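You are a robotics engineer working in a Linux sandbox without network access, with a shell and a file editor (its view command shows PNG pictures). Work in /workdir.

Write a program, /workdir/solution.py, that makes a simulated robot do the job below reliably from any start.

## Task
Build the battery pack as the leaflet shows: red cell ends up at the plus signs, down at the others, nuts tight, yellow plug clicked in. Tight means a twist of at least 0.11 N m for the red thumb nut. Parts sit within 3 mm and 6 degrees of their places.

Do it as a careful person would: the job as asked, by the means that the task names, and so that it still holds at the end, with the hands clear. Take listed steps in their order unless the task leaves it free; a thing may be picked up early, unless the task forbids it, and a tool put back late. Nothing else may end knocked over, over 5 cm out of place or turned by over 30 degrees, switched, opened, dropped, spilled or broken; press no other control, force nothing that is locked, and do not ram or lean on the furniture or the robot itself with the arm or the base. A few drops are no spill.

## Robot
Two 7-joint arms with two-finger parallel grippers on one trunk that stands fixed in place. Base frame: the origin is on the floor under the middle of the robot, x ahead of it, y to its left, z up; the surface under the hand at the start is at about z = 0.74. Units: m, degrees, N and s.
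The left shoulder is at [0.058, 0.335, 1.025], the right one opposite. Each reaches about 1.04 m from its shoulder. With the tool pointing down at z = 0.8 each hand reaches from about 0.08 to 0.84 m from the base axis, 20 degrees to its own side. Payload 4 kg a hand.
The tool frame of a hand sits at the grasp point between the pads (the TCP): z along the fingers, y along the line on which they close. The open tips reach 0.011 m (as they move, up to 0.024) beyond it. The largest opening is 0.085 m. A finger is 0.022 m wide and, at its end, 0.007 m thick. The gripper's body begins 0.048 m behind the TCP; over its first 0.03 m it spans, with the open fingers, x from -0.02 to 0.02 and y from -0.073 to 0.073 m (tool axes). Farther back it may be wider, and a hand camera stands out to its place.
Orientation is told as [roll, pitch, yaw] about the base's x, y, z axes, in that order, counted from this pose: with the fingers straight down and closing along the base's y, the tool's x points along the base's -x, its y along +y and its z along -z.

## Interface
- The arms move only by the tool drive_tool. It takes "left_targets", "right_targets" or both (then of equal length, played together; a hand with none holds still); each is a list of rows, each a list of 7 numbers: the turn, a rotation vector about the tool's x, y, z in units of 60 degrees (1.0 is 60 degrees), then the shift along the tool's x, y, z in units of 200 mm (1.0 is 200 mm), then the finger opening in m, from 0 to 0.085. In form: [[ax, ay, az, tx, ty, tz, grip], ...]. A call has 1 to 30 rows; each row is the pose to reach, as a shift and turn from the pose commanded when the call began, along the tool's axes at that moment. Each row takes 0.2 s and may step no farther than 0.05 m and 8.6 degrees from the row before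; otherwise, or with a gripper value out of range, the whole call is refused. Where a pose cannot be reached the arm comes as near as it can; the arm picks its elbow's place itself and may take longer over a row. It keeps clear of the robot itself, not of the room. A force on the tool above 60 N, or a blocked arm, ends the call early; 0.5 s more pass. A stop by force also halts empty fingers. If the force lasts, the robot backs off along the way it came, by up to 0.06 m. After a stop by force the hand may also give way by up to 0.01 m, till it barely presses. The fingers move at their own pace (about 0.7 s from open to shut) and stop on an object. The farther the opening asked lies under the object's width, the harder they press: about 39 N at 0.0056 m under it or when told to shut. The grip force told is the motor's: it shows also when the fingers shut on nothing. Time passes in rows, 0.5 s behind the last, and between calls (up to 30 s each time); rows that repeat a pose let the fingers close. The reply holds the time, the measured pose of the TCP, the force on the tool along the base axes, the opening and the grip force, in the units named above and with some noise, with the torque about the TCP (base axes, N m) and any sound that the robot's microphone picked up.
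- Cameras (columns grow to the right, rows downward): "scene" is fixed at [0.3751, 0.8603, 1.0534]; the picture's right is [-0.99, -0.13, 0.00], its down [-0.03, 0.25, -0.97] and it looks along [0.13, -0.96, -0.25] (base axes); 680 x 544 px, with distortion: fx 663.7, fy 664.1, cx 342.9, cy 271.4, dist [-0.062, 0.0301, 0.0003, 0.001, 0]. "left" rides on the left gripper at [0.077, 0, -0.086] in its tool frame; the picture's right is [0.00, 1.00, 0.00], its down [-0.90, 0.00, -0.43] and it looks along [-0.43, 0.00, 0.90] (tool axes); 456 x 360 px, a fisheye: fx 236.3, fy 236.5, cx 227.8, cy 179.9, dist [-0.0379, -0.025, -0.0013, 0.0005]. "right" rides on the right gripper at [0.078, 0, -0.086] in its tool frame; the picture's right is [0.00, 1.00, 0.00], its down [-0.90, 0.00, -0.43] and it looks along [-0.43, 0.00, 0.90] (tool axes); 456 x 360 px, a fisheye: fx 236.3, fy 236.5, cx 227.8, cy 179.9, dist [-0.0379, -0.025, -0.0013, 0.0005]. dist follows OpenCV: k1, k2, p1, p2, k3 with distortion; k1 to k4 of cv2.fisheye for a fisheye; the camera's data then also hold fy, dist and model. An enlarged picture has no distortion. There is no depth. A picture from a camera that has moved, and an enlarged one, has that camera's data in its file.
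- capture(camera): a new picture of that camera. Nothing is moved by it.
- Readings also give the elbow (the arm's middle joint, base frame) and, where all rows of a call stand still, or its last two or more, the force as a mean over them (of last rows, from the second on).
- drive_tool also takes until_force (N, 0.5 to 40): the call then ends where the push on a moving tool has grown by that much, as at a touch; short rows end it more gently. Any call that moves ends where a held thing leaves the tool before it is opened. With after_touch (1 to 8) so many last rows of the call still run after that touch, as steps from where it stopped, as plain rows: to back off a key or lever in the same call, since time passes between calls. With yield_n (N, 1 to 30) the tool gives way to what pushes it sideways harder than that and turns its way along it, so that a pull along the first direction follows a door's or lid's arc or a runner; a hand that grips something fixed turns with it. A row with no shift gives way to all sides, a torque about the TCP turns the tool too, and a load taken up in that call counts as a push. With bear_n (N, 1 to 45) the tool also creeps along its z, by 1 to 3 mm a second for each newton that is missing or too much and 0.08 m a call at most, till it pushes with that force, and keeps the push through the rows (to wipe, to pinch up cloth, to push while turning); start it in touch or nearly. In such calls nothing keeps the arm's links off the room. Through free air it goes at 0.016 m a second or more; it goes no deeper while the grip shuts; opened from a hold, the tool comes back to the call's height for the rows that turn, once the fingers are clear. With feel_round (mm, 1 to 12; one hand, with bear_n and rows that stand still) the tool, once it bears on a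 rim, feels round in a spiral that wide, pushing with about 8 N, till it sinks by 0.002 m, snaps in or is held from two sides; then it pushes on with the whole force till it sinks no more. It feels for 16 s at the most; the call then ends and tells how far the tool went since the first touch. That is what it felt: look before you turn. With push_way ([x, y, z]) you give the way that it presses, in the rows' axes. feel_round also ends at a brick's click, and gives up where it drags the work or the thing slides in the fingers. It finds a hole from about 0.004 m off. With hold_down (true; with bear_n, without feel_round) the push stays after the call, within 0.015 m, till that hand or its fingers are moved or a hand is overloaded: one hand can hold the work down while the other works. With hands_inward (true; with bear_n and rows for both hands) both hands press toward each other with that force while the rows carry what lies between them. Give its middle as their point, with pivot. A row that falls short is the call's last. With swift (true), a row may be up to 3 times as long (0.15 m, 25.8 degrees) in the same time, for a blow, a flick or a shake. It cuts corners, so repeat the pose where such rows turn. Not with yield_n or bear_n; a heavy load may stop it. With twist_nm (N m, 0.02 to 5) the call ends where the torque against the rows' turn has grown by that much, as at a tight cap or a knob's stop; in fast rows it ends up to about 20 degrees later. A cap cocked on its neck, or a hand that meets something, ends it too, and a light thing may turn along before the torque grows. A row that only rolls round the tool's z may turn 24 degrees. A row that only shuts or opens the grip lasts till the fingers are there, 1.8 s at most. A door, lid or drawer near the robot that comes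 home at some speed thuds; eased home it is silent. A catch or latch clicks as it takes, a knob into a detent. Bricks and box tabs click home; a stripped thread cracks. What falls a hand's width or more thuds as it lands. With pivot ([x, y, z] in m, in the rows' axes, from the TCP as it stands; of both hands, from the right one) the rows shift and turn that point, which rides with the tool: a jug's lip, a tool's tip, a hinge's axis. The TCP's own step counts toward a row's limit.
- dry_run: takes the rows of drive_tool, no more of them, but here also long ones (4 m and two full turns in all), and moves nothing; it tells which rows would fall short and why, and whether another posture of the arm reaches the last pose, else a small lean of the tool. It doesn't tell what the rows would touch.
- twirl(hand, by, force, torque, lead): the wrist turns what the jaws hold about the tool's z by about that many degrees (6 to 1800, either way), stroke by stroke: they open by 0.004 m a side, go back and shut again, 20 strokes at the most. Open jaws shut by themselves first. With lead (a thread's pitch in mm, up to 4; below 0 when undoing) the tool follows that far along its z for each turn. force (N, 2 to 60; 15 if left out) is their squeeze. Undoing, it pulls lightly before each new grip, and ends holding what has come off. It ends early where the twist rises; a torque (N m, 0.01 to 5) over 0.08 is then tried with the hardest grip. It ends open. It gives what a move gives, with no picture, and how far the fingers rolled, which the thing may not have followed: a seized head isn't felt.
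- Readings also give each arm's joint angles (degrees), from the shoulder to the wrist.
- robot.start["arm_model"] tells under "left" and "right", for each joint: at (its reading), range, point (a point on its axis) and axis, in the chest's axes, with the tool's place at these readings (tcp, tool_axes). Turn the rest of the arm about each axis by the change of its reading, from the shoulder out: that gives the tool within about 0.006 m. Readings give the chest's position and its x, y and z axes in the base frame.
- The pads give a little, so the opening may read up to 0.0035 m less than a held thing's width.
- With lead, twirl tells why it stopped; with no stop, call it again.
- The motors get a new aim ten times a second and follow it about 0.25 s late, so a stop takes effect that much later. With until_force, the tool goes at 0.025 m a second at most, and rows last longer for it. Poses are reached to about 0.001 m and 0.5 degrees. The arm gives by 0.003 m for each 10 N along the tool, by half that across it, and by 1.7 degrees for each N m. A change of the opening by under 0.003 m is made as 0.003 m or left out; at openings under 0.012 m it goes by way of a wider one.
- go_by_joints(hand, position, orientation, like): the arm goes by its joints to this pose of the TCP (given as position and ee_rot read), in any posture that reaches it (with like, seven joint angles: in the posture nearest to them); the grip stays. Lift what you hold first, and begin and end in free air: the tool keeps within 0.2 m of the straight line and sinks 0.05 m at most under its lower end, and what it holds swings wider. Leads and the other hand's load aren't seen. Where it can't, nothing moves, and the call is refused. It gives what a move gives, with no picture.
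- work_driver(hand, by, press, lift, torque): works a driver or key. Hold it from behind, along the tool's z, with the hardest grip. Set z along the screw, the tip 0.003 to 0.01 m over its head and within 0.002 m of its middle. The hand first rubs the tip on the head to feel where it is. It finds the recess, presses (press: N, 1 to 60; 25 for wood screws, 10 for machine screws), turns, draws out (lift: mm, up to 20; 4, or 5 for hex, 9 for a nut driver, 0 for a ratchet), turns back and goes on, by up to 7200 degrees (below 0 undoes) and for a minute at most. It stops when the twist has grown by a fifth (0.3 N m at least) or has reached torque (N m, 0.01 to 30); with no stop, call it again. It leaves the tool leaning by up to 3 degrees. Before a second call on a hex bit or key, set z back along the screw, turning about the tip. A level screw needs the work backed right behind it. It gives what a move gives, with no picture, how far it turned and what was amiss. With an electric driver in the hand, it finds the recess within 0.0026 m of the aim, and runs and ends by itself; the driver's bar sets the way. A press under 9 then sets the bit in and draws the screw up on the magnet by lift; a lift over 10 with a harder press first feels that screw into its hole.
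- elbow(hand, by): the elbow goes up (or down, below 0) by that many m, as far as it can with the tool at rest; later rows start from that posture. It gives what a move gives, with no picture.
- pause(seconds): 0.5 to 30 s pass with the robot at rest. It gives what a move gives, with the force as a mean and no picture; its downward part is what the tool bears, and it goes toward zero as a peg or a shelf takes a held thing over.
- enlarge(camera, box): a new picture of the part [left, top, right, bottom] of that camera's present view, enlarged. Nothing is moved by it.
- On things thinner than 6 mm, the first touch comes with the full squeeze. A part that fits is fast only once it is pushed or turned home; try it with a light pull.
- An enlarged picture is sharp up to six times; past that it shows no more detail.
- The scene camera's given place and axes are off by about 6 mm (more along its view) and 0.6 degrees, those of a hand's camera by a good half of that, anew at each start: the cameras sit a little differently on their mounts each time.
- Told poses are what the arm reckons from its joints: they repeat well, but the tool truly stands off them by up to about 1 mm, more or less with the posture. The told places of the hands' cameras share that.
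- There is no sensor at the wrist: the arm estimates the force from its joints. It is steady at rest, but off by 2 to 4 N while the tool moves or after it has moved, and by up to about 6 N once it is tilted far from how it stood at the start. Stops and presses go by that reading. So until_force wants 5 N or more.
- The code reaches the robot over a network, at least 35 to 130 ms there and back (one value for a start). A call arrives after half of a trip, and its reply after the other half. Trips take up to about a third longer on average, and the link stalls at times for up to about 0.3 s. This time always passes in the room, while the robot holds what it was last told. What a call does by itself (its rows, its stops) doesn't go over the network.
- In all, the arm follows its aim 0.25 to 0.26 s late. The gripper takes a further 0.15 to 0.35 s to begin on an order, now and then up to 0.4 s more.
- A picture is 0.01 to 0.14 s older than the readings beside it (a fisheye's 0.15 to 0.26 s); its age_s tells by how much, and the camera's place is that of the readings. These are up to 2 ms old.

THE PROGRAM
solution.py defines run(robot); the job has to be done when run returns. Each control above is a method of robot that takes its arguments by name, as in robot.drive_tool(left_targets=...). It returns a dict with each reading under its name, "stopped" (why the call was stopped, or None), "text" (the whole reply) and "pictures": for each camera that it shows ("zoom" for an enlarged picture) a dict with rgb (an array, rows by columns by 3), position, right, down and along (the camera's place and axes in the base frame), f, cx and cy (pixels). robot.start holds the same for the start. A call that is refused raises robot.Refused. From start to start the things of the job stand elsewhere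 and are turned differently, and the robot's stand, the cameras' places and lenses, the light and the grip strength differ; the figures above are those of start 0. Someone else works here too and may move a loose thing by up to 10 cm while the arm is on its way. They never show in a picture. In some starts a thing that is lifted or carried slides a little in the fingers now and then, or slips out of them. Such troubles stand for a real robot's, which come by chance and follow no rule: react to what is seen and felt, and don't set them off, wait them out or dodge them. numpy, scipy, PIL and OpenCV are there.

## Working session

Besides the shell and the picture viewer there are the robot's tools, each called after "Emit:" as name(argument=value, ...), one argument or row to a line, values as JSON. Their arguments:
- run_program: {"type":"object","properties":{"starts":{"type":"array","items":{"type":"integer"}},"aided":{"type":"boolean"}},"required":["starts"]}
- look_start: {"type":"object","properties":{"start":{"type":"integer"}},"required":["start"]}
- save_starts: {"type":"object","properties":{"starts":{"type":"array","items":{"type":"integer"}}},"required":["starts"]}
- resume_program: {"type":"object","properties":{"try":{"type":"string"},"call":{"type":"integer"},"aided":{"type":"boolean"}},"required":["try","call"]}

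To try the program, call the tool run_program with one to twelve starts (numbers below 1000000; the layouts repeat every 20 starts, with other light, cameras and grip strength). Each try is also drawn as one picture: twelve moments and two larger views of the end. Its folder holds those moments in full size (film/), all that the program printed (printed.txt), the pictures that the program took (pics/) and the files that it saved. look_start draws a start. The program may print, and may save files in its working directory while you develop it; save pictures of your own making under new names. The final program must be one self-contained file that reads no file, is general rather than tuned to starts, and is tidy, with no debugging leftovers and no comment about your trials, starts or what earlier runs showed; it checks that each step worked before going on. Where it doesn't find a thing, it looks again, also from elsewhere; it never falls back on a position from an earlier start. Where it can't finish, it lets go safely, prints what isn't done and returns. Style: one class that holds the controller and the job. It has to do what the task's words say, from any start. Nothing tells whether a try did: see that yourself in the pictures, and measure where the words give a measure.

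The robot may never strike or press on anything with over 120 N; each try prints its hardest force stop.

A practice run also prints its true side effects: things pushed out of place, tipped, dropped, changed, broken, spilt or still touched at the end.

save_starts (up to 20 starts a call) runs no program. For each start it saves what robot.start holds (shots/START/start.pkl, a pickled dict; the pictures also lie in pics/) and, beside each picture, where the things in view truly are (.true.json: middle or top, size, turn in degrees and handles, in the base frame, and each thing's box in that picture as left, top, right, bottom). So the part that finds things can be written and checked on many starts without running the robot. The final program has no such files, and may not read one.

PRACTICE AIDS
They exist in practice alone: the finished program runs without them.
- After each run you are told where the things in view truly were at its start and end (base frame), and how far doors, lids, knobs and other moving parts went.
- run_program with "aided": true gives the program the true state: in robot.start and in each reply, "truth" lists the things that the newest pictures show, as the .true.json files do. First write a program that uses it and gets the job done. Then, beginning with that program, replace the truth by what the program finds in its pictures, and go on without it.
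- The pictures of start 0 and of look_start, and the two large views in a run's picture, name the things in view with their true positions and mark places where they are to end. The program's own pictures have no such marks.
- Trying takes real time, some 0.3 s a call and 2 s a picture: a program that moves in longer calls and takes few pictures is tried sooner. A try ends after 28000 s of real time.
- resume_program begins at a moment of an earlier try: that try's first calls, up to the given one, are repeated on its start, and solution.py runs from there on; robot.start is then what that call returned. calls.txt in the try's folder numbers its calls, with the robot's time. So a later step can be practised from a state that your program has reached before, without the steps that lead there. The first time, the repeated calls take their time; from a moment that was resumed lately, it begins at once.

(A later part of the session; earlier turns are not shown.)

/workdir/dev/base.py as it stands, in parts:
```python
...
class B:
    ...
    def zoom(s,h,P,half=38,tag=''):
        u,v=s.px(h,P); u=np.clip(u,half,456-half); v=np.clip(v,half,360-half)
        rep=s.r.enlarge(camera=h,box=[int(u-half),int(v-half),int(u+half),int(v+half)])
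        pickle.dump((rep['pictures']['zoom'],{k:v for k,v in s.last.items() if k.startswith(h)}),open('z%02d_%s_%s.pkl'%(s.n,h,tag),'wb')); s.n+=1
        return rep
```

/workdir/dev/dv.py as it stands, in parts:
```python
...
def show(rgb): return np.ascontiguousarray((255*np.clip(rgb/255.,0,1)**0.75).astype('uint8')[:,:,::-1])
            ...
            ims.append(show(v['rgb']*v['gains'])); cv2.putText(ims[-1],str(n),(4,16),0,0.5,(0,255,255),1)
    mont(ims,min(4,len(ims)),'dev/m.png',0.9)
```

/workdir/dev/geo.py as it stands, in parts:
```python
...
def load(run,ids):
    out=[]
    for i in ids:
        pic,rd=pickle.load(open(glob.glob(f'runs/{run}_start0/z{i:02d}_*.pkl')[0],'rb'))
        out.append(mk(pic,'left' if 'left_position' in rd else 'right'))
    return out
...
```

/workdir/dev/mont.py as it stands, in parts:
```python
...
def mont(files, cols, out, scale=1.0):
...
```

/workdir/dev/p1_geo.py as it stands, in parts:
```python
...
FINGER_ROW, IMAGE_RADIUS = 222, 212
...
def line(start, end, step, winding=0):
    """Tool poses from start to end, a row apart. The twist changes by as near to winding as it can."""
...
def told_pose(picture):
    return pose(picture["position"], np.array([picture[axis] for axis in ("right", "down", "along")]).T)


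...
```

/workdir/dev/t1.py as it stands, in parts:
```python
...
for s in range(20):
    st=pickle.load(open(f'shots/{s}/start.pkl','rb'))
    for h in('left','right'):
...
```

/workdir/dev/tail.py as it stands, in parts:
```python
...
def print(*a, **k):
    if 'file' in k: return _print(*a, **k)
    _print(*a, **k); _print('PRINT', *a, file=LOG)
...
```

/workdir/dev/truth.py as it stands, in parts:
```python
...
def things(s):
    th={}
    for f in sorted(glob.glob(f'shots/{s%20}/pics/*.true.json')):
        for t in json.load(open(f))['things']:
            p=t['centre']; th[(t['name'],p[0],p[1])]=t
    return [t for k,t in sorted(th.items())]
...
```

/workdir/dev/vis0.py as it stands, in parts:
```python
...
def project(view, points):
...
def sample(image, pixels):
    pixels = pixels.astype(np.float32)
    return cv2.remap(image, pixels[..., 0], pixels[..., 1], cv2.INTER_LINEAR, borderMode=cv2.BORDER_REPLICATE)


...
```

```bash
cd /workdir && for s in 112 101 106 109; do echo == $s; grep -E "STEP (frame|cover|nut|link)|push_home|tighten" runs/011_start$s/log.txt | awk '/STEP frame/{f=1} f' | sed -E 's/ T \[[^]]*\]//; s/j4.*j7 -?[0-9]+//; s/the force on the tool changed.*//' | cut -c1-210 | head -32; done; grep -E "calibrate" runs/011_start109/log.txt | cut -c1-110 | head -12; grep -A14 "slipped out of the right" runs/011_start112/log.txt | grep -E "spot|PICK|fit" | cut -c1-250
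```

```text
== 112
=== STEP frame [0.00 0.00 44.00 | 0.0 0.0 0.0] after call 308 t 601 cpu 17
332 t642 push_home r 15 [680.1 -34.6 810.8] [-0.2, 0.1, -84.1] F [2.5, 0.2, 3.2] o35.9  
=== STEP link [-52.00 0.00 53.00 | 0.0 0.0 0.0] after call 336 t 645 cpu 22
358 t687 push_home r 4 [674.7  19.6 827.2] [-0.1, 7.7, -84.9] F [1.3, 0.4, 5.6] o12.0  
=== STEP link [0.00 0.00 53.00 | 0.0 0.0 0.0] after call 361 t 691 cpu 23
383 t727 push_home r 5 [680.4 -34.1 827.4] [-0.1, -0.4, -84.5] F [-0.5, 0.7, 9.4] o12.0  
=== STEP link [52.00 0.00 53.00 | 0.0 0.0 0.0] after call 386 t 730 cpu 24
408 t774 push_home r 5 [685.  -87.7 826.7] [-0.2, 15.9, -84.7] F [1.4, 0.6, 5.5] o12.0  
=== STEP cover [0.00 0.00 58.00 | 0.0 0.0 0.0] after call 411 t 777 cpu 25
436 t822 push_home r 11 [681.  -40.9 830.7] [-0.2, 16.6, -84.5] F [2.8, 0.2, 6.2] o35.9  
=== STEP nut [-92.00 0.00 72.00 | 0.0 0.0 0.0] after call 440 t 826 cpu 27
459 t861 push_home l 4 [671.1  57.6 844.6] [0.0, 0.3, 119.9] F [-1.3, 1.1, 5.8] o15.6  
460 t922 tighten l 0 [670.   58.6 843.3] [-0.2, 0.2, -20.1] F [-1.7, -0.9, -0.3] o24.3  ['fingers rolled: 860.0', 'strokes: 6']
461 t993 tighten l 0 [671.8  57.9 841.3] [0.2, 0.7, -10.2] F [1.9, 1.4, 0.2] o24.3  ['fingers rolled: 890.0', 'strokes: 6']
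462 t1044 tighten l 0 [672.5  58.  841.1] [0.0, -1.0, 154.1] F [0.1, -0.4, 1.5] o23.6  ['fingers rolled: 424.0', 'strokes: 5', 'stopped: the twist at the wrist rose to the torque asked for']
463 t1046 set_fingers<tighten l 1 [672.5  58.  841.1] [0.0, -1.0, 154.1] F [0.0, -0.4, 1.5] o29.6  
=== STEP nut [92.00 0.00 72.00 | 0.0 0.0 0.0] after call 465 t 1048 cpu 28
503 t1121 push_home r 4 [ 687.9 -125.1  844.9] [0.1, 0.1, -119.9] F [1.7, 2.0, 4.5] o16.0  
504 t1184 tighten r 0 [ 689.4 -125.7  842.2] [0.6, 0.6, 19.9] F [0.2, 0.6, 0.9] o24.9  ['fingers rolled: 940.0', 'strokes: 6']
505 t1255 tighten r 0 [ 689.4 -124.7  841.6] [0.2, 0.1, 29.6] F [0.9, 2.9, 2.2] o24.9  ['fingers rolled: 890.0', 'strokes: 6']
506 t1303 tighten r 0 [ 688.3 -125.   841.2] [-0.4, -0.8, -164.5] F [0.2, 0.7, 0.6] o24.3  ['fingers rolled: 361.0', 'strokes: 5', 'stopped: the twist at the wrist rose to the torque asked for']
507 t1304 set_fingers<tighten r 1 [ 688.3 -125.   841.2] [-0.4, -0.8, -164.5] F [0.2, 0.7, 0.5] o30.4  
546 t1385 push_home r 6 [ 690.7 -155.3  798.8] [0.0, -14.4, 95.2] F [1.8, 1.5, 1.7] o19.9  ["stopped in row 6 (right hand): 
547 t1388 push_home r 15 [ 691.5 -155.2  796.3] [-0.3, -14.7, 95.5] F [-5.0, -1.2, 24.4] o19.9  
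548 t1392 push_home r 15 [ 691.5 -155.1  792.4] [-0.4, -14.7, 95.5] F [-7.5, -1.4, 34.7] o19.9  ['heard: snap']
== 101
=== STEP frame [0.00 0.00 44.00 | 0.0 0.0 0.0] after call 265 t 492 cpu 17
287 t527 push_home r 15 [471.3  -0.4 811.4] [-0.1, 0.3, -94.3] F [1.9, -2.0, 1.6] o36.0  
=== STEP link [-52.00 0.00 53.00 | 0.0 0.0 0.0] after call 291 t 531 cpu 21
311 t562 push_home r 4 [475.9  52.9 825.6] [0.1, 0.0, -94.0] F [-1.3, -0.7, 3.2] o12.0  
=== STEP link [0.00 0.00 53.00 | 0.0 0.0 0.0] after call 314 t 566 cpu 22
334 t598 push_home r 4 [471.9  -0.6 825.4] [0.1, -0.2, -94.5] F [-1.0, 0.2, 5.5] o12.0  
=== STEP link [52.00 0.00 53.00 | 0.0 0.0 0.0] after call 337 t 602 cpu 23
357 t633 push_home r 5 [467.9 -50.8 825.5] [0.3, -0.1, -94.2] F [-1.3, -0.3, 2.8] o12.0  
=== STEP cover [0.00 0.00 58.00 | 0.0 0.0 0.0] after call 360 t 637 cpu 24
382 t671 push_home r 11 [472.2   0.7 825.2] [-0.1, 0.0, -94.6] F [-1.7, -0.5, 4.4] o36.0  
=== STEP nut [-92.00 0.00 72.00 | 0.0 0.0 0.0] after call 386 t 674 cpu 25
405 t703 push_home l 4 [478.8  92.4 844.3] [0.4, 0.1, 120.0] F [-1.3, 1.1, 3.6] o16.0  
406 t764 tighten l 0 [477.2  93.  842.7] [0.5, 0.4, -59.7] F [0.1, 0.6, -0.5] o24.8  ['fingers rolled: 900.0', 'strokes: 6']
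407 t835 tighten l 0 [477.6  91.6 840.7] [0.8, -0.5, -60.0] F [1.0, -0.3, -0.2] o24.8  ['fingers rolled: 900.0', 'strokes: 6']
408 t885 tighten l 0 [478.2  92.1 839.1] [-0.5, -0.5, 78.7] F [-0.3, 0.7, -0.3] o24.4  ['fingers rolled: 373.0', 'strokes: 5', 'stopped: the twist at the wrist rose to the torque asked for']
409 t886 set_fingers<tighten l 1 [478.3  92.1 839.1] [-0.5, -0.5, 78.7] F [-0.4, 0.6, 0.0] o30.4  
=== STEP nut [92.00 0.00 72.00 | 0.0 0.0 0.0] after call 413 t 890 cpu 26
432 t917 push_home l 4 [463.3 -91.1 844.3] [0.2, 0.5, 119.9] F [0.0, 2.7, 2.5] o16.0  
433 t979 tighten l 0 [463.3 -90.5 843.4] [-0.9, -0.5, -60.4] F [-0.8, 0.7, -0.3] o24.8  ['fingers rolled: 900.0', 'strokes: 6']
434 t1050 tighten l 0 [464.3 -90.9 840.7] [-1.1, 0.3, -50.3] F [0.6, 0.9, -0.3] o24.4  ['fingers rolled: 890.0', 'strokes: 6']
435 t1090 tighten l 0 [464.1 -91.4 840.2] [-0.6, 1.1, -26.6] F [0.0, 1.2, 0.1] o24.4  ['fingers rolled: 327.0', 'strokes: 4', 'stopped: the twist at the wrist rose to the torque asked for']
436 t1091 set_fingers<tighten l 1 [464.1 -91.3 840.2] [-0.6, 1.1, -26.6] F [0.2, 1.2, 0.1] o30.4  
== 106
=== STEP frame [0.00 0.00 44.00 | 0.0 0.0 0.0] after call 268 t 495 cpu 15
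291 t530 push_home r 15 [583.8  60.1 836.6] [-0.1, 0.0, -83.7] F [-1.2, 0.6, -0.6] o36.0  ["stopped in row 9 (right hand): 
292 t534 push_home r 15 [583.9  60.5 836.5] [0.0, 0.2, -83.7] F [-5.1, -1.6, 14.5] o36.0  
293 t537 push_home r 15 [584.   60.7 836.6] [0.0, 0.4, -83.6] F [-8.0, -2.9, 21.4] o36.0  
294 t539 push_home r 6 [583.8  60.5 838.9] [-0.1, -0.1, -83.6] F [-1.8, 1.5, -1.8] o36.0  
304 t552 push_home r 15 [583.6  60.4 835.9] [-0.1, 0.4, -83.7] F [-0.9, 1.1, -2.3] o36.0  ["stopped in row 9 (right hand): 
305 t556 push_home r 15 [583.7  61.1 810.6] [-0.1, 0.6, -83.6] F [-8.0, -0.9, 15.3] o36.0  
=== STEP link [-52.00 0.00 53.00 | 0.0 0.0 0.0] after call 309 t 560 cpu 20
329 t591 push_home r 5 [577.8 113.6 825.3] [-0.1, -0.3, -83.5] F [-2.2, 0.5, 3.3] o11.9  
=== STEP link [0.00 0.00 53.00 | 0.0 0.0 0.0] after call 332 t 594 cpu 21
352 t632 push_home r 4 [584.7  50.9 827.3] [-0.1, 15.6, -83.6] F [-2.9, 1.2, 2.0] o11.9  
=== STEP link [52.00 0.00 53.00 | 0.0 0.0 0.0] after call 355 t 635 cpu 21
377 t668 push_home r 5 [588.5   9.3 824.9] [0.0, 0.1, -83.6] F [-1.9, -0.4, 4.4] o11.9  
=== STEP cover [0.00 0.00 58.00 | 0.0 0.0 0.0] after call 380 t 672 cpu 22
404 t713 push_home r 11 [583.3  61.4 824.7] [0.0, 0.0, -83.8] F [-2.2, 3.0, 3.0] o36.0  
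=== STEP nut [-92.00 0.00 72.00 | 0.0 0.0 0.0] after call 408 t 717 cpu 24
427 t748 push_home l 4 [573.  153.3 849.9] [-0.2, 0.6, 120.0] F [0.7, -2.2, 2.6] o15.2  ["stopped in row 4 (left hand): 
428 t765 push_home l 2 [572.5 153.1 843.3] [-0.2, 0.1, 119.6] F [0.2, 6.1, 7.1] o15.2  ['the left tool went since the first touch: [0.0004, -0.0003, -0.0007]']
429 t827 tighten l 0 [570.6 153.3 842.2] [-0.2, 0.3, -40.2] F [-0.2, -1.4, -1.1] o24.4  ['fingers rolled: 880.0', 'strokes: 6']
430 t897 tighten l 0 [571.8 154.1 840.2] [0.3, -0.5, -30.4] F [1.0, -1.0, 0.0] o24.4  ['fingers rolled: 890.0', 'strokes: 6']
431 t947 tighten l 0 [571.5 154.4 839.7] [-0.4, 0.6, 154.1] F [1.4, -0.7, -2.1] o23.8  ['fingers rolled: 399.0', 'strokes: 5', 'stopped: the twist at the wrist rose to the torque asked for']
432 t948 set_fingers<tighten l 1 [571.4 154.4 839.7] [-0.4, 0.6, 154.1] F [1.4, -0.7, -2.2] o29.7  
=== STEP nut [92.00 0.00 72.00 | 0.0 0.0 0.0] after call 434 t 951 cpu 25
452 t978 push_home l 4 [591.8 -28.5 844.5] [-0.1, 0.1, 119.9] F [0.3, 1.6, 4.5] o15.8  
453 t1039 tighten l 0 [592.  -29.5 842.9] [-0.3, 0.0, -29.8] F [0.4, -1.5, -1.4] o24.4  ['fingers rolled: 870.0', 'strokes: 6']
454 t1111 tighten l 0 [591.7 -29.4 842.4] [-0.5, 0.9, -29.9] F [-0.5, -0.8, -0.6] o24.4  ['fingers rolled: 900.0', 'strokes: 6']
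455 t1163 tighten l 0 [592.4 -29.7 840.8] [0.4, -0.1, 112.3] F [0.6, -1.7, -0.6] o24.4  ['fingers rolled: 452.0', 'strokes: 5', 'stopped: the twist at the wrist rose to the torque asked for']
456 t1164 set_fingers<tighten l 1 [592.4 -29.7 840.8] [0.4, -0.1, 112.3] F [0.5, -1.7, -0.7] o30.4  
493 t1230 push_home r 6 [595.9 -60.4 796.3] [0.4, -14.3, 96.4] F [-2.1, 1.8, -0.6] o20.1  ["stopped in row 6 (right hand): 
494 t1234 push_home r 15 [596.7 -60.1 791.8] [0.1, -14.7, 96.5] F [-7.5, -1.7, 24.9] o20.1  ['heard: snap']
== 109
=== STEP frame [0.00 0.00 44.00 | 0.0 0.0 0.0] after call 283 t 565 cpu 17
305 t604 push_home r 15 [710.7 -61.4 840.7] [0.3, 10.0, -96.6] F [-0.6, -0.2, 1.1] o35.9  ["stopped in row 10 (right hand): 
306 t608 push_home r 15 [711.3 -61.3 840.6] [0.2, 10.2, -96.6] F [-3.0, -0.8, 14.2] o35.9  
307 t611 push_home r 15 [712.  -60.9 840.3] [0.6, 10.2, -96.5] F [-3.9, -2.2, 20.9] o35.9  
308 t613 push_home r 7 [710.7 -61.7 840.2] [-0.1, 9.8, -96.8] F [0.4, 0.2, -0.3] o35.9  
318 t629 push_home r 15 [710.6 -64.5 842.7] [0.1, 19.1, -96.4] F [-0.4, -0.2, 2.1] o35.9  ["stopped in row 10 (right hand): 
319 t633 push_home r 15 [710.9 -64.5 842.6] [0.5, 19.2, -96.2] F [-1.8, -1.8, 13.5] o35.9  
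320 t636 push_home r 15 [711.3 -64.7 842.1] [0.6, 19.6, -96.2] F [-5.4, -3.8, 21.0] o35.9  
321 t638 push_home r 7 [710.6 -64.3 843.2] [0.1, 19.0, -96.6] F [0.5, 0.4, 0.5] o35.9  
400 t783 push_home r 15 [710.9 -58.7 840.8] [0.4, 5.3, -96.6] F [-1.2, -1.4, 3.3] o35.9  ["stopped in row 9 (right hand): 
401 t787 push_home r 15 [710.9 -58.6 814.9] [0.3, 5.1, -96.8] F [-3.1, -2.3, 14.2] o35.9  
=== STEP link [-52.00 0.00 53.00 | 0.0 0.0 0.0] after call 405 t 791 cpu 44
425 t831 push_home r 5 [719.1  13.  829. ] [0.1, 24.6, -96.1] F [-0.2, -1.1, 3.6] o11.8  
=== STEP link [0.00 0.00 53.00 | 0.0 0.0 0.0] after call 428 t 835 cpu 45
448 t870 push_home r 4 [713.2 -40.6 828. ] [0.1, 7.9, -96.2] F [0.0, -0.7, 4.4] o11.8  
=== STEP link [52.00 0.00 53.00 | 0.0 0.0 0.0] after call 451 t 873 cpu 47
475 t919 push_home r 5 [707.2 -88.6 827.2] [-0.1, -0.1, -96.2] F [-1.1, -0.5, 4.9] o11.8  
=== STEP cover [0.00 0.00 58.00 | 0.0 0.0 0.0] after call 478 t 922 cpu 48
500 t957 push_home r 11 [711.3 -62.1 830. ] [0.0, 11.9, -96.5] F [-0.5, -1.5, 4.4] o35.9  
=== STEP nut [-92.00 0.00 72.00 | 0.0 0.0 0.0] after call 504 t 961 cpu 49
523 t997 push_home l 4 [724.6  58.1 844.3] [-0.2, 0.9, 120.0] F [2.7, 1.4, 3.7] o15.2  
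524 t1057 tighten l 0 [725.   57.9 841.9] [-0.5, 0.0, -0.1] F [-1.2, 0.1, 2.4] o24.4  ['fingers rolled: 840.0', 'strokes: 6']
525 t1129 tighten l 0 [724.2  58.  839.9] [-0.5, -0.4, -0.4] F [0.5, 1.2, 0.9] o24.4  ['fingers rolled: 900.0', 'strokes: 6']
526 t1181 tighten l 0 [724.7  58.1 838.4] [0.2, 0.6, 129.1] F [1.7, 1.3, 1.6] o24.4  ['fingers rolled: 446.0', 'strokes: 5', 'stopped: the twist at the wrist rose to the torque asked for']
527 t1182 set_fingers<tighten l 1 [724.7  58.1 838.4] [0.2, 0.6, 129.1] F [1.7, 1.3, 1.6] o30.3  
=== STEP nut [92.00 0.00 72.00 | 0.0 0.0 0.0] after call 529 t 1184 cpu 51
570 t1274 push_home r 4 [ 703.1 -125.   845.7] [0.3, 0.2, -119.9] F [0.0, -0.1, 6.7] o15.5  
571 t1337 tighten r 0 [ 703.7 -124.1  843.6] [-0.3, -0.8, 19.9] F [-1.2, 0.1, -0.8] o24.4  ['fingers rolled: 940.0', 'strokes: 6']
572 t1407 tighten r 0 [ 702.6 -123.9  842. ] [-0.8, -0.3, 29.7] F [-1.0, 0.3, 0.7] o24.4  ['fingers rolled: 890.0', 'strokes: 6']
573 t1456 tighten r 0 [ 703.2 -125.5  840.9] [-0.2, 0.8, 79.6] F [-0.6, 1.0, 0.2] o24.4  ['fingers rolled: 343.0', 'strokes: 5', 'stopped: the twist at the wrist rose to the torque asked for']
574 t1458 set_fingers<tighten r 1 [ 703.2 -125.5  840.9] [-0.2, 0.8, 79.6] F [-0.5, 1.0, 0.1] o30.3  
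609 t1534 push_home r 6 [ 699.7 -155.   800.6] [-0.2, -14.5, 83.9] F [-1.6, -0.8, 2.1] o20.0  ["stopped in row 6 (right hand): 
7 t20 travel<calibrate r 27 [696.  -72.3 961.6] [4.8, 2.5, -95.9] F [-1.1, -0.1, -0.5] T [0.1, -0.22, -0.27] o
10 t22 travel<calibrate r 7 [708.1 -38.4 856.6] [3.9, 2.4, -96.4] F [-1.3, -0.4, 1.2] T [0.14, -0.28, -0.01] o
12 t26 travel<calibrate r 16 [ 705.6 -123.3  859.7] [0.1, -0.2, -96.5] F [-0.9, 1.2, 0.3] T [-0.12, -0.07, -0.
14 t29 travel<calibrate r 8 [666.3 -79.  859.2] [21.5, 3.4, -96.5] F [-1.2, 0.8, 0.5] T [-0.11, -0.09, -0.15] 
16 t34 travel<calibrate r 25 [664.1 -66.8 871.3] [-0.1, 0.0, 172.7] F [-1.2, 0.4, 0.0] T [0.2, -0.13, -0.18] o
18 t38 travel<calibrate r 13 [670.1   8.5 869.1] [-1.7, 2.5, 173.1] F [-1.7, -0.3, 1.1] T [0.08, -0.25, -0.24]
20 t41 travel<calibrate r 9 [632.2 -27.7 848.6] [-2.4, 19.7, 172.3] F [-0.9, 1.1, 1.2] T [-0.18, -0.2, -0.26] 
22 t47 travel<calibrate r 26 [677.8  10.8 873. ] [-3.6, -2.8, 83.1] F [-0.4, 0.1, 0.3] T [-0.04, -0.15, -0.25]
24 t49 travel<calibrate r 7 [733.3  -4.6 873.9] [-9.9, -6.5, 83.6] F [-1.2, 0.8, -0.3] T [0.01, -0.17, -0.24] 
26 t56 travel<park<calibrate r 30 [ 379.8 -429.9  999.3] [-0.1, 0.2, -120.1] F [-1.1, 0.7, 1.0] T [0.04, 0.04,
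27 t57 travel<park<calibrate r 3 [ 379.9 -429.8  999.2] [-0.1, 0.2, -120.1] F [-1.2, 0.6, 1.1] T [0.05, 0.04, 
28 t62 travel<calibrate l 22 [688.7  11.9 961.3] [-8.6, 3.1, 82.7] F [-1.0, 2.9, -1.7] T [-0.49, -0.17, -0.2] 
   fit find_at_seat cell [78] x4 q 0.00 [673.19 30.60 771.58 | -65.4 -71.7 -65.4] d [0.00 0.00 0.00 | 0.0 0.0 0.0]
   fit find_at_seat cell [80] x4 q 0.00 [673.19 30.60 771.58 | -65.4 -71.7 -65.4] d [0.00 0.00 0.00 | 0.0 0.0 0.0]
   fit find_at_seat cell [82] x4 q 0.00 [673.19 30.60 771.58 | -65.4 -71.7 -65.4] d [0.00 0.00 0.00 | 0.0 0.0 0.0]
   spot cell 85 ['[546.16 127.35 757.58 | 0.0 0.0 5.3]', '[542.05 169.11 757.58 | 0.0 0.0 5.4]', '[538.54 210.90 757.58 | 0.0 0.0 5.5]', '[534.55 252.93 757.58 | 0.0 0.0 5.3]', '[531.10 294.48 757.58 | 0.0 0.0 7.4]']
   spot cell 87 ['[548.04 127.48 757.58 | 0.0 0.0 4.8]', '[544.43 169.35 757.58 | 0.0 0.0 5.2]', '[540.39 211.20 757.58 | 0.0 0.0 5.1]']
```

```bash
cd /workdir && python3 -c "
import json;d=json.load(open('shots/1/pics/000_scene.true.json'))
print(type(d)); 
for t in (d if isinstance(d,list) else d.get('things',d))[:20]: print(str(t)[:330])"; cat dev/truth.py; cat dev/mont.py
```

```text
<class 'dict'>
{'name': 'green cell', 'centre': [0.368, 0.306, 0.759], 'size': [0.023, 0.022, 0.043], 'yaw': -100.0, 'tilt': 90, 'foot_top_z': [0.748, 0.77], 'box': [253, 431, 297, 463]}
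{'name': 'green cell', 'centre': [0.36, 0.264, 0.759], 'size': [0.023, 0.022, 0.043], 'yaw': -100.0, 'tilt': 90, 'foot_top_z': [0.748, 0.77], 'box': [275, 411, 317, 441]}
{'name': 'green cell', 'centre': [0.353, 0.223, 0.759], 'size': [0.023, 0.022, 0.043], 'yaw': -100.0, 'tilt': 90, 'foot_top_z': [0.748, 0.77], 'box': [296, 393, 336, 422]}
{'name': 'green cell', 'centre': [0.346, 0.181, 0.759], 'size': [0.023, 0.022, 0.043], 'yaw': -100.0, 'tilt': 90, 'foot_top_z': [0.748, 0.77], 'box': [315, 376, 354, 404]}
{'name': 'green cell', 'centre': [0.339, 0.14, 0.759], 'size': [0.023, 0.022, 0.043], 'yaw': -100.0, 'tilt': 90, 'foot_top_z': [0.748, 0.77], 'box': [332, 360, 369, 386]}
{'name': 'green cell', 'centre': [0.331, 0.099, 0.759], 'size': [0.023, 0.022, 0.043], 'yaw': -100.0, 'tilt': 90, 'foot_top_z': [0.748, 0.77], 'box': [349, 346, 384, 371]}
{'name': 'grey cell frame', 'centre': [0.312, -0.19, 0.747], 'size': [0.202, 0.036, 0.014], 'yaw': -106.0, 'tilt': 0, 'foot_top_z': [0.74, 0.754], 'box': [390, 257, 466, 310]}
{'name': 'copper link', 'centre': [0.536, -0.166, 0.748], 'size': [0.047, 0.021, 0.015], 'yaw': 136.0, 'tilt': 0, 'foot_top_z': [0.74, 0.755], 'box': [293, 260, 311, 276]}
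{'name': 'copper link', 'centre': [0.579, -0.387, 0.748], 'size': [0.047, 0.021, 0.015], 'yaw': -96.0, 'tilt': 0, 'foot_top_z': [0.74, 0.755], 'box': [317, 218, 333, 230]}
{'name': 'copper link', 'centre': [0.497, -0.413, 0.748], 'size': [0.047, 0.021, 0.015], 'yaw': 79.0, 'tilt': 0, 'foot_top_z': [0.74, 0.755], 'box': [359, 218, 375, 231]}
{'name': 'blue pack cover', 'centre': [0.47, -0.273, 0.747], 'size': [0.202, 0.036, 0.014], 'yaw': 166.0, 'tilt': 0, 'foot_top_z': [0.74, 0.754], 'box': [309, 233, 409, 268]}
{'name': 'red thumb nut', 'centre': [0.506, 0.365, 0.746], 'size': [0.016, 0.015, 0.013], 'yaw': -36.0, 'tilt': 0, 'foot_top_z': [0.74, 0.753], 'box': [128, 449, 145, 467]}
{'name': 'red thumb nut', 'centre': [0.476, 0.285, 0.746], 'size': [0.016, 0.015, 0.013], 'yaw': -147.0, 'tilt': 0, 'foot_top_z': [0.74, 0.753], 'box': [191, 414, 206, 430]}
{'name': 'yellow arming plug', 'centre': [0.463, 0.166, 0.746], 'size': [0.012, 0.02, 0.04], 'yaw': -8.0, 'tilt': 90, 'foot_top_z': [0.74, 0.752], 'box': [238, 364, 268, 383]}
{'name': 'plug rest', 'centre': [0.497, 0.209, 0.746], 'size': [0.036, 0.036, 0.012], 'yaw': -95.0, 'tilt': 0, 'foot_top_z': [0.74, 0.752], 'box': [196, 374, 235, 400]}
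{'name': 'leaflet', 'centre': [0.694, -0.022, 0.873], 'size': [0.42, 0.193, 0.265], 'yaw': -95.0, 'tilt': 0, 'foot_top_z': [0.74, 1.005], 'box': [27, 111, 293, 366]}
import json,glob
def things(s):
    th={}
    for f in sorted(glob.glob(f'shots/{s%20}/pics/*.true.json')):
        for t in json.load(open(f))['things']:
            p=t['centre']; th[(t['name'],p[0],p[1])]=t
    return [t for k,t in sorted(th.items())]
if __name__=='__main__':
    import numpy as np
    for s in range(20):
        T=things(s); H=[t for t in T if t['name']=='cell holder']
        out=[]
        for t in T:
            if t['name']=='green cell': continue
            out.append('%s(%.2f,%.2f,%d)'%(t['name'].split()[-1],t['centre'][0],t['centre'][1],t['yaw']))
        print(s,' '.join(out))
import sys, cv2, numpy as np
def mont(files, cols, out, scale=1.0):
    ims=[cv2.imread(f) if isinstance(f,str) else f for f in files]
    ims=[cv2.resize(i,None,fx=scale,fy=scale,interpolation=cv2.INTER_AREA if scale<1 else cv2.INTER_CUBIC) for i in ims]
    h=max(i.shape[0] for i in ims); w=max(i.shape[1] for i in ims)
    rows=(len(ims)+cols-1)//cols
    M=np.zeros((rows*h,cols*w,3),np.uint8)
    for k,i in enumerate(ims):
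        M[(k//cols)*h:(k//cols)*h+i.shape[0],(k%cols)*w:(k%cols)*w+i.shape[1]]=i
    cv2.imwrite(out,M)
if __name__=='__main__':
    mont(sys.argv[4:],int(sys.argv[2]),sys.argv[1],float(sys.argv[3]))
```

View /workdir/shots/1/pics/000_scene.png

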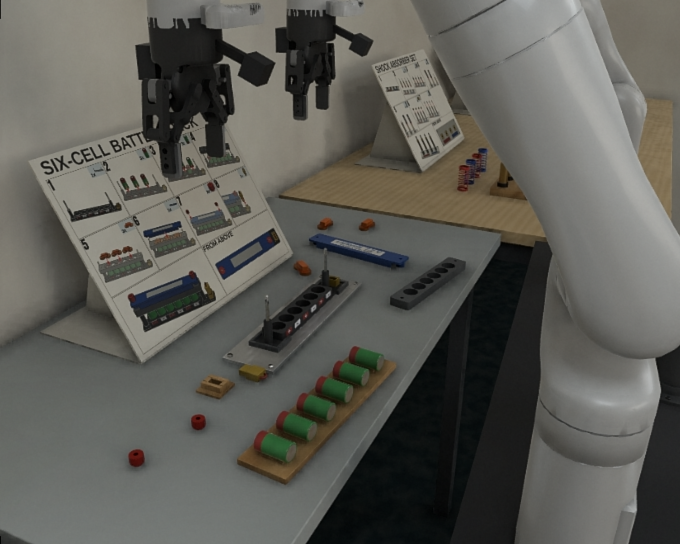

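```bash
cd /workdir && cat > dev/t7.py <<'EOF'
import sys; sys.path.insert(0,'dev')
from dv import *
from truth import things
ims=[]
for s in range(20):
    st=pickle.load(open(f'shots/{s}/start.pkl','rb')); T=things(s)
    xs=np.arange(1.05,0.15,-.0025); ys=np.arange(.62,-.68,-.0025)
    P=np.stack([*np.meshgrid(xs,ys,indexing='ij'),np.full((len(xs),len(ys)),.74)],-1)
    out=np.zeros(P.shape,np.uint8)
    p=st['pictures']['scene']; v={**p,'pose':told_pose(p),'model':None}; out=sample(p['rgb'],project(v,P))
    for h in ('left','right'):
        p=st['pictures'][h]; v={**p,'pose':told_pose(p)}; px=project(v,P)
        seen=(px[...,1]>1)&(px[...,1]<FINGER_ROW)&(np.linalg.norm(px-[v['cx'],v['cy']],axis=2)<IMAGE_RADIUS)
        out[seen]=sample(p['rgb'],px)[seen]
    im=show(out)
    for x in (.3,.4,.5,.6,.7): cv2.line(im,(0,int((1.05-x)/.0025)),(520,int((1.05-x)/.0025)),(0,255,255) if x==.5 else (0,120,120),1)
    cv2.putText(im,str(s),(4,20),0,0.8,(0,0,255),2); ims.append(im)
mont(ims,4,'dev/m.png',0.85)
EOF
python3 dev/t7.py
```

```text
(no output)
```

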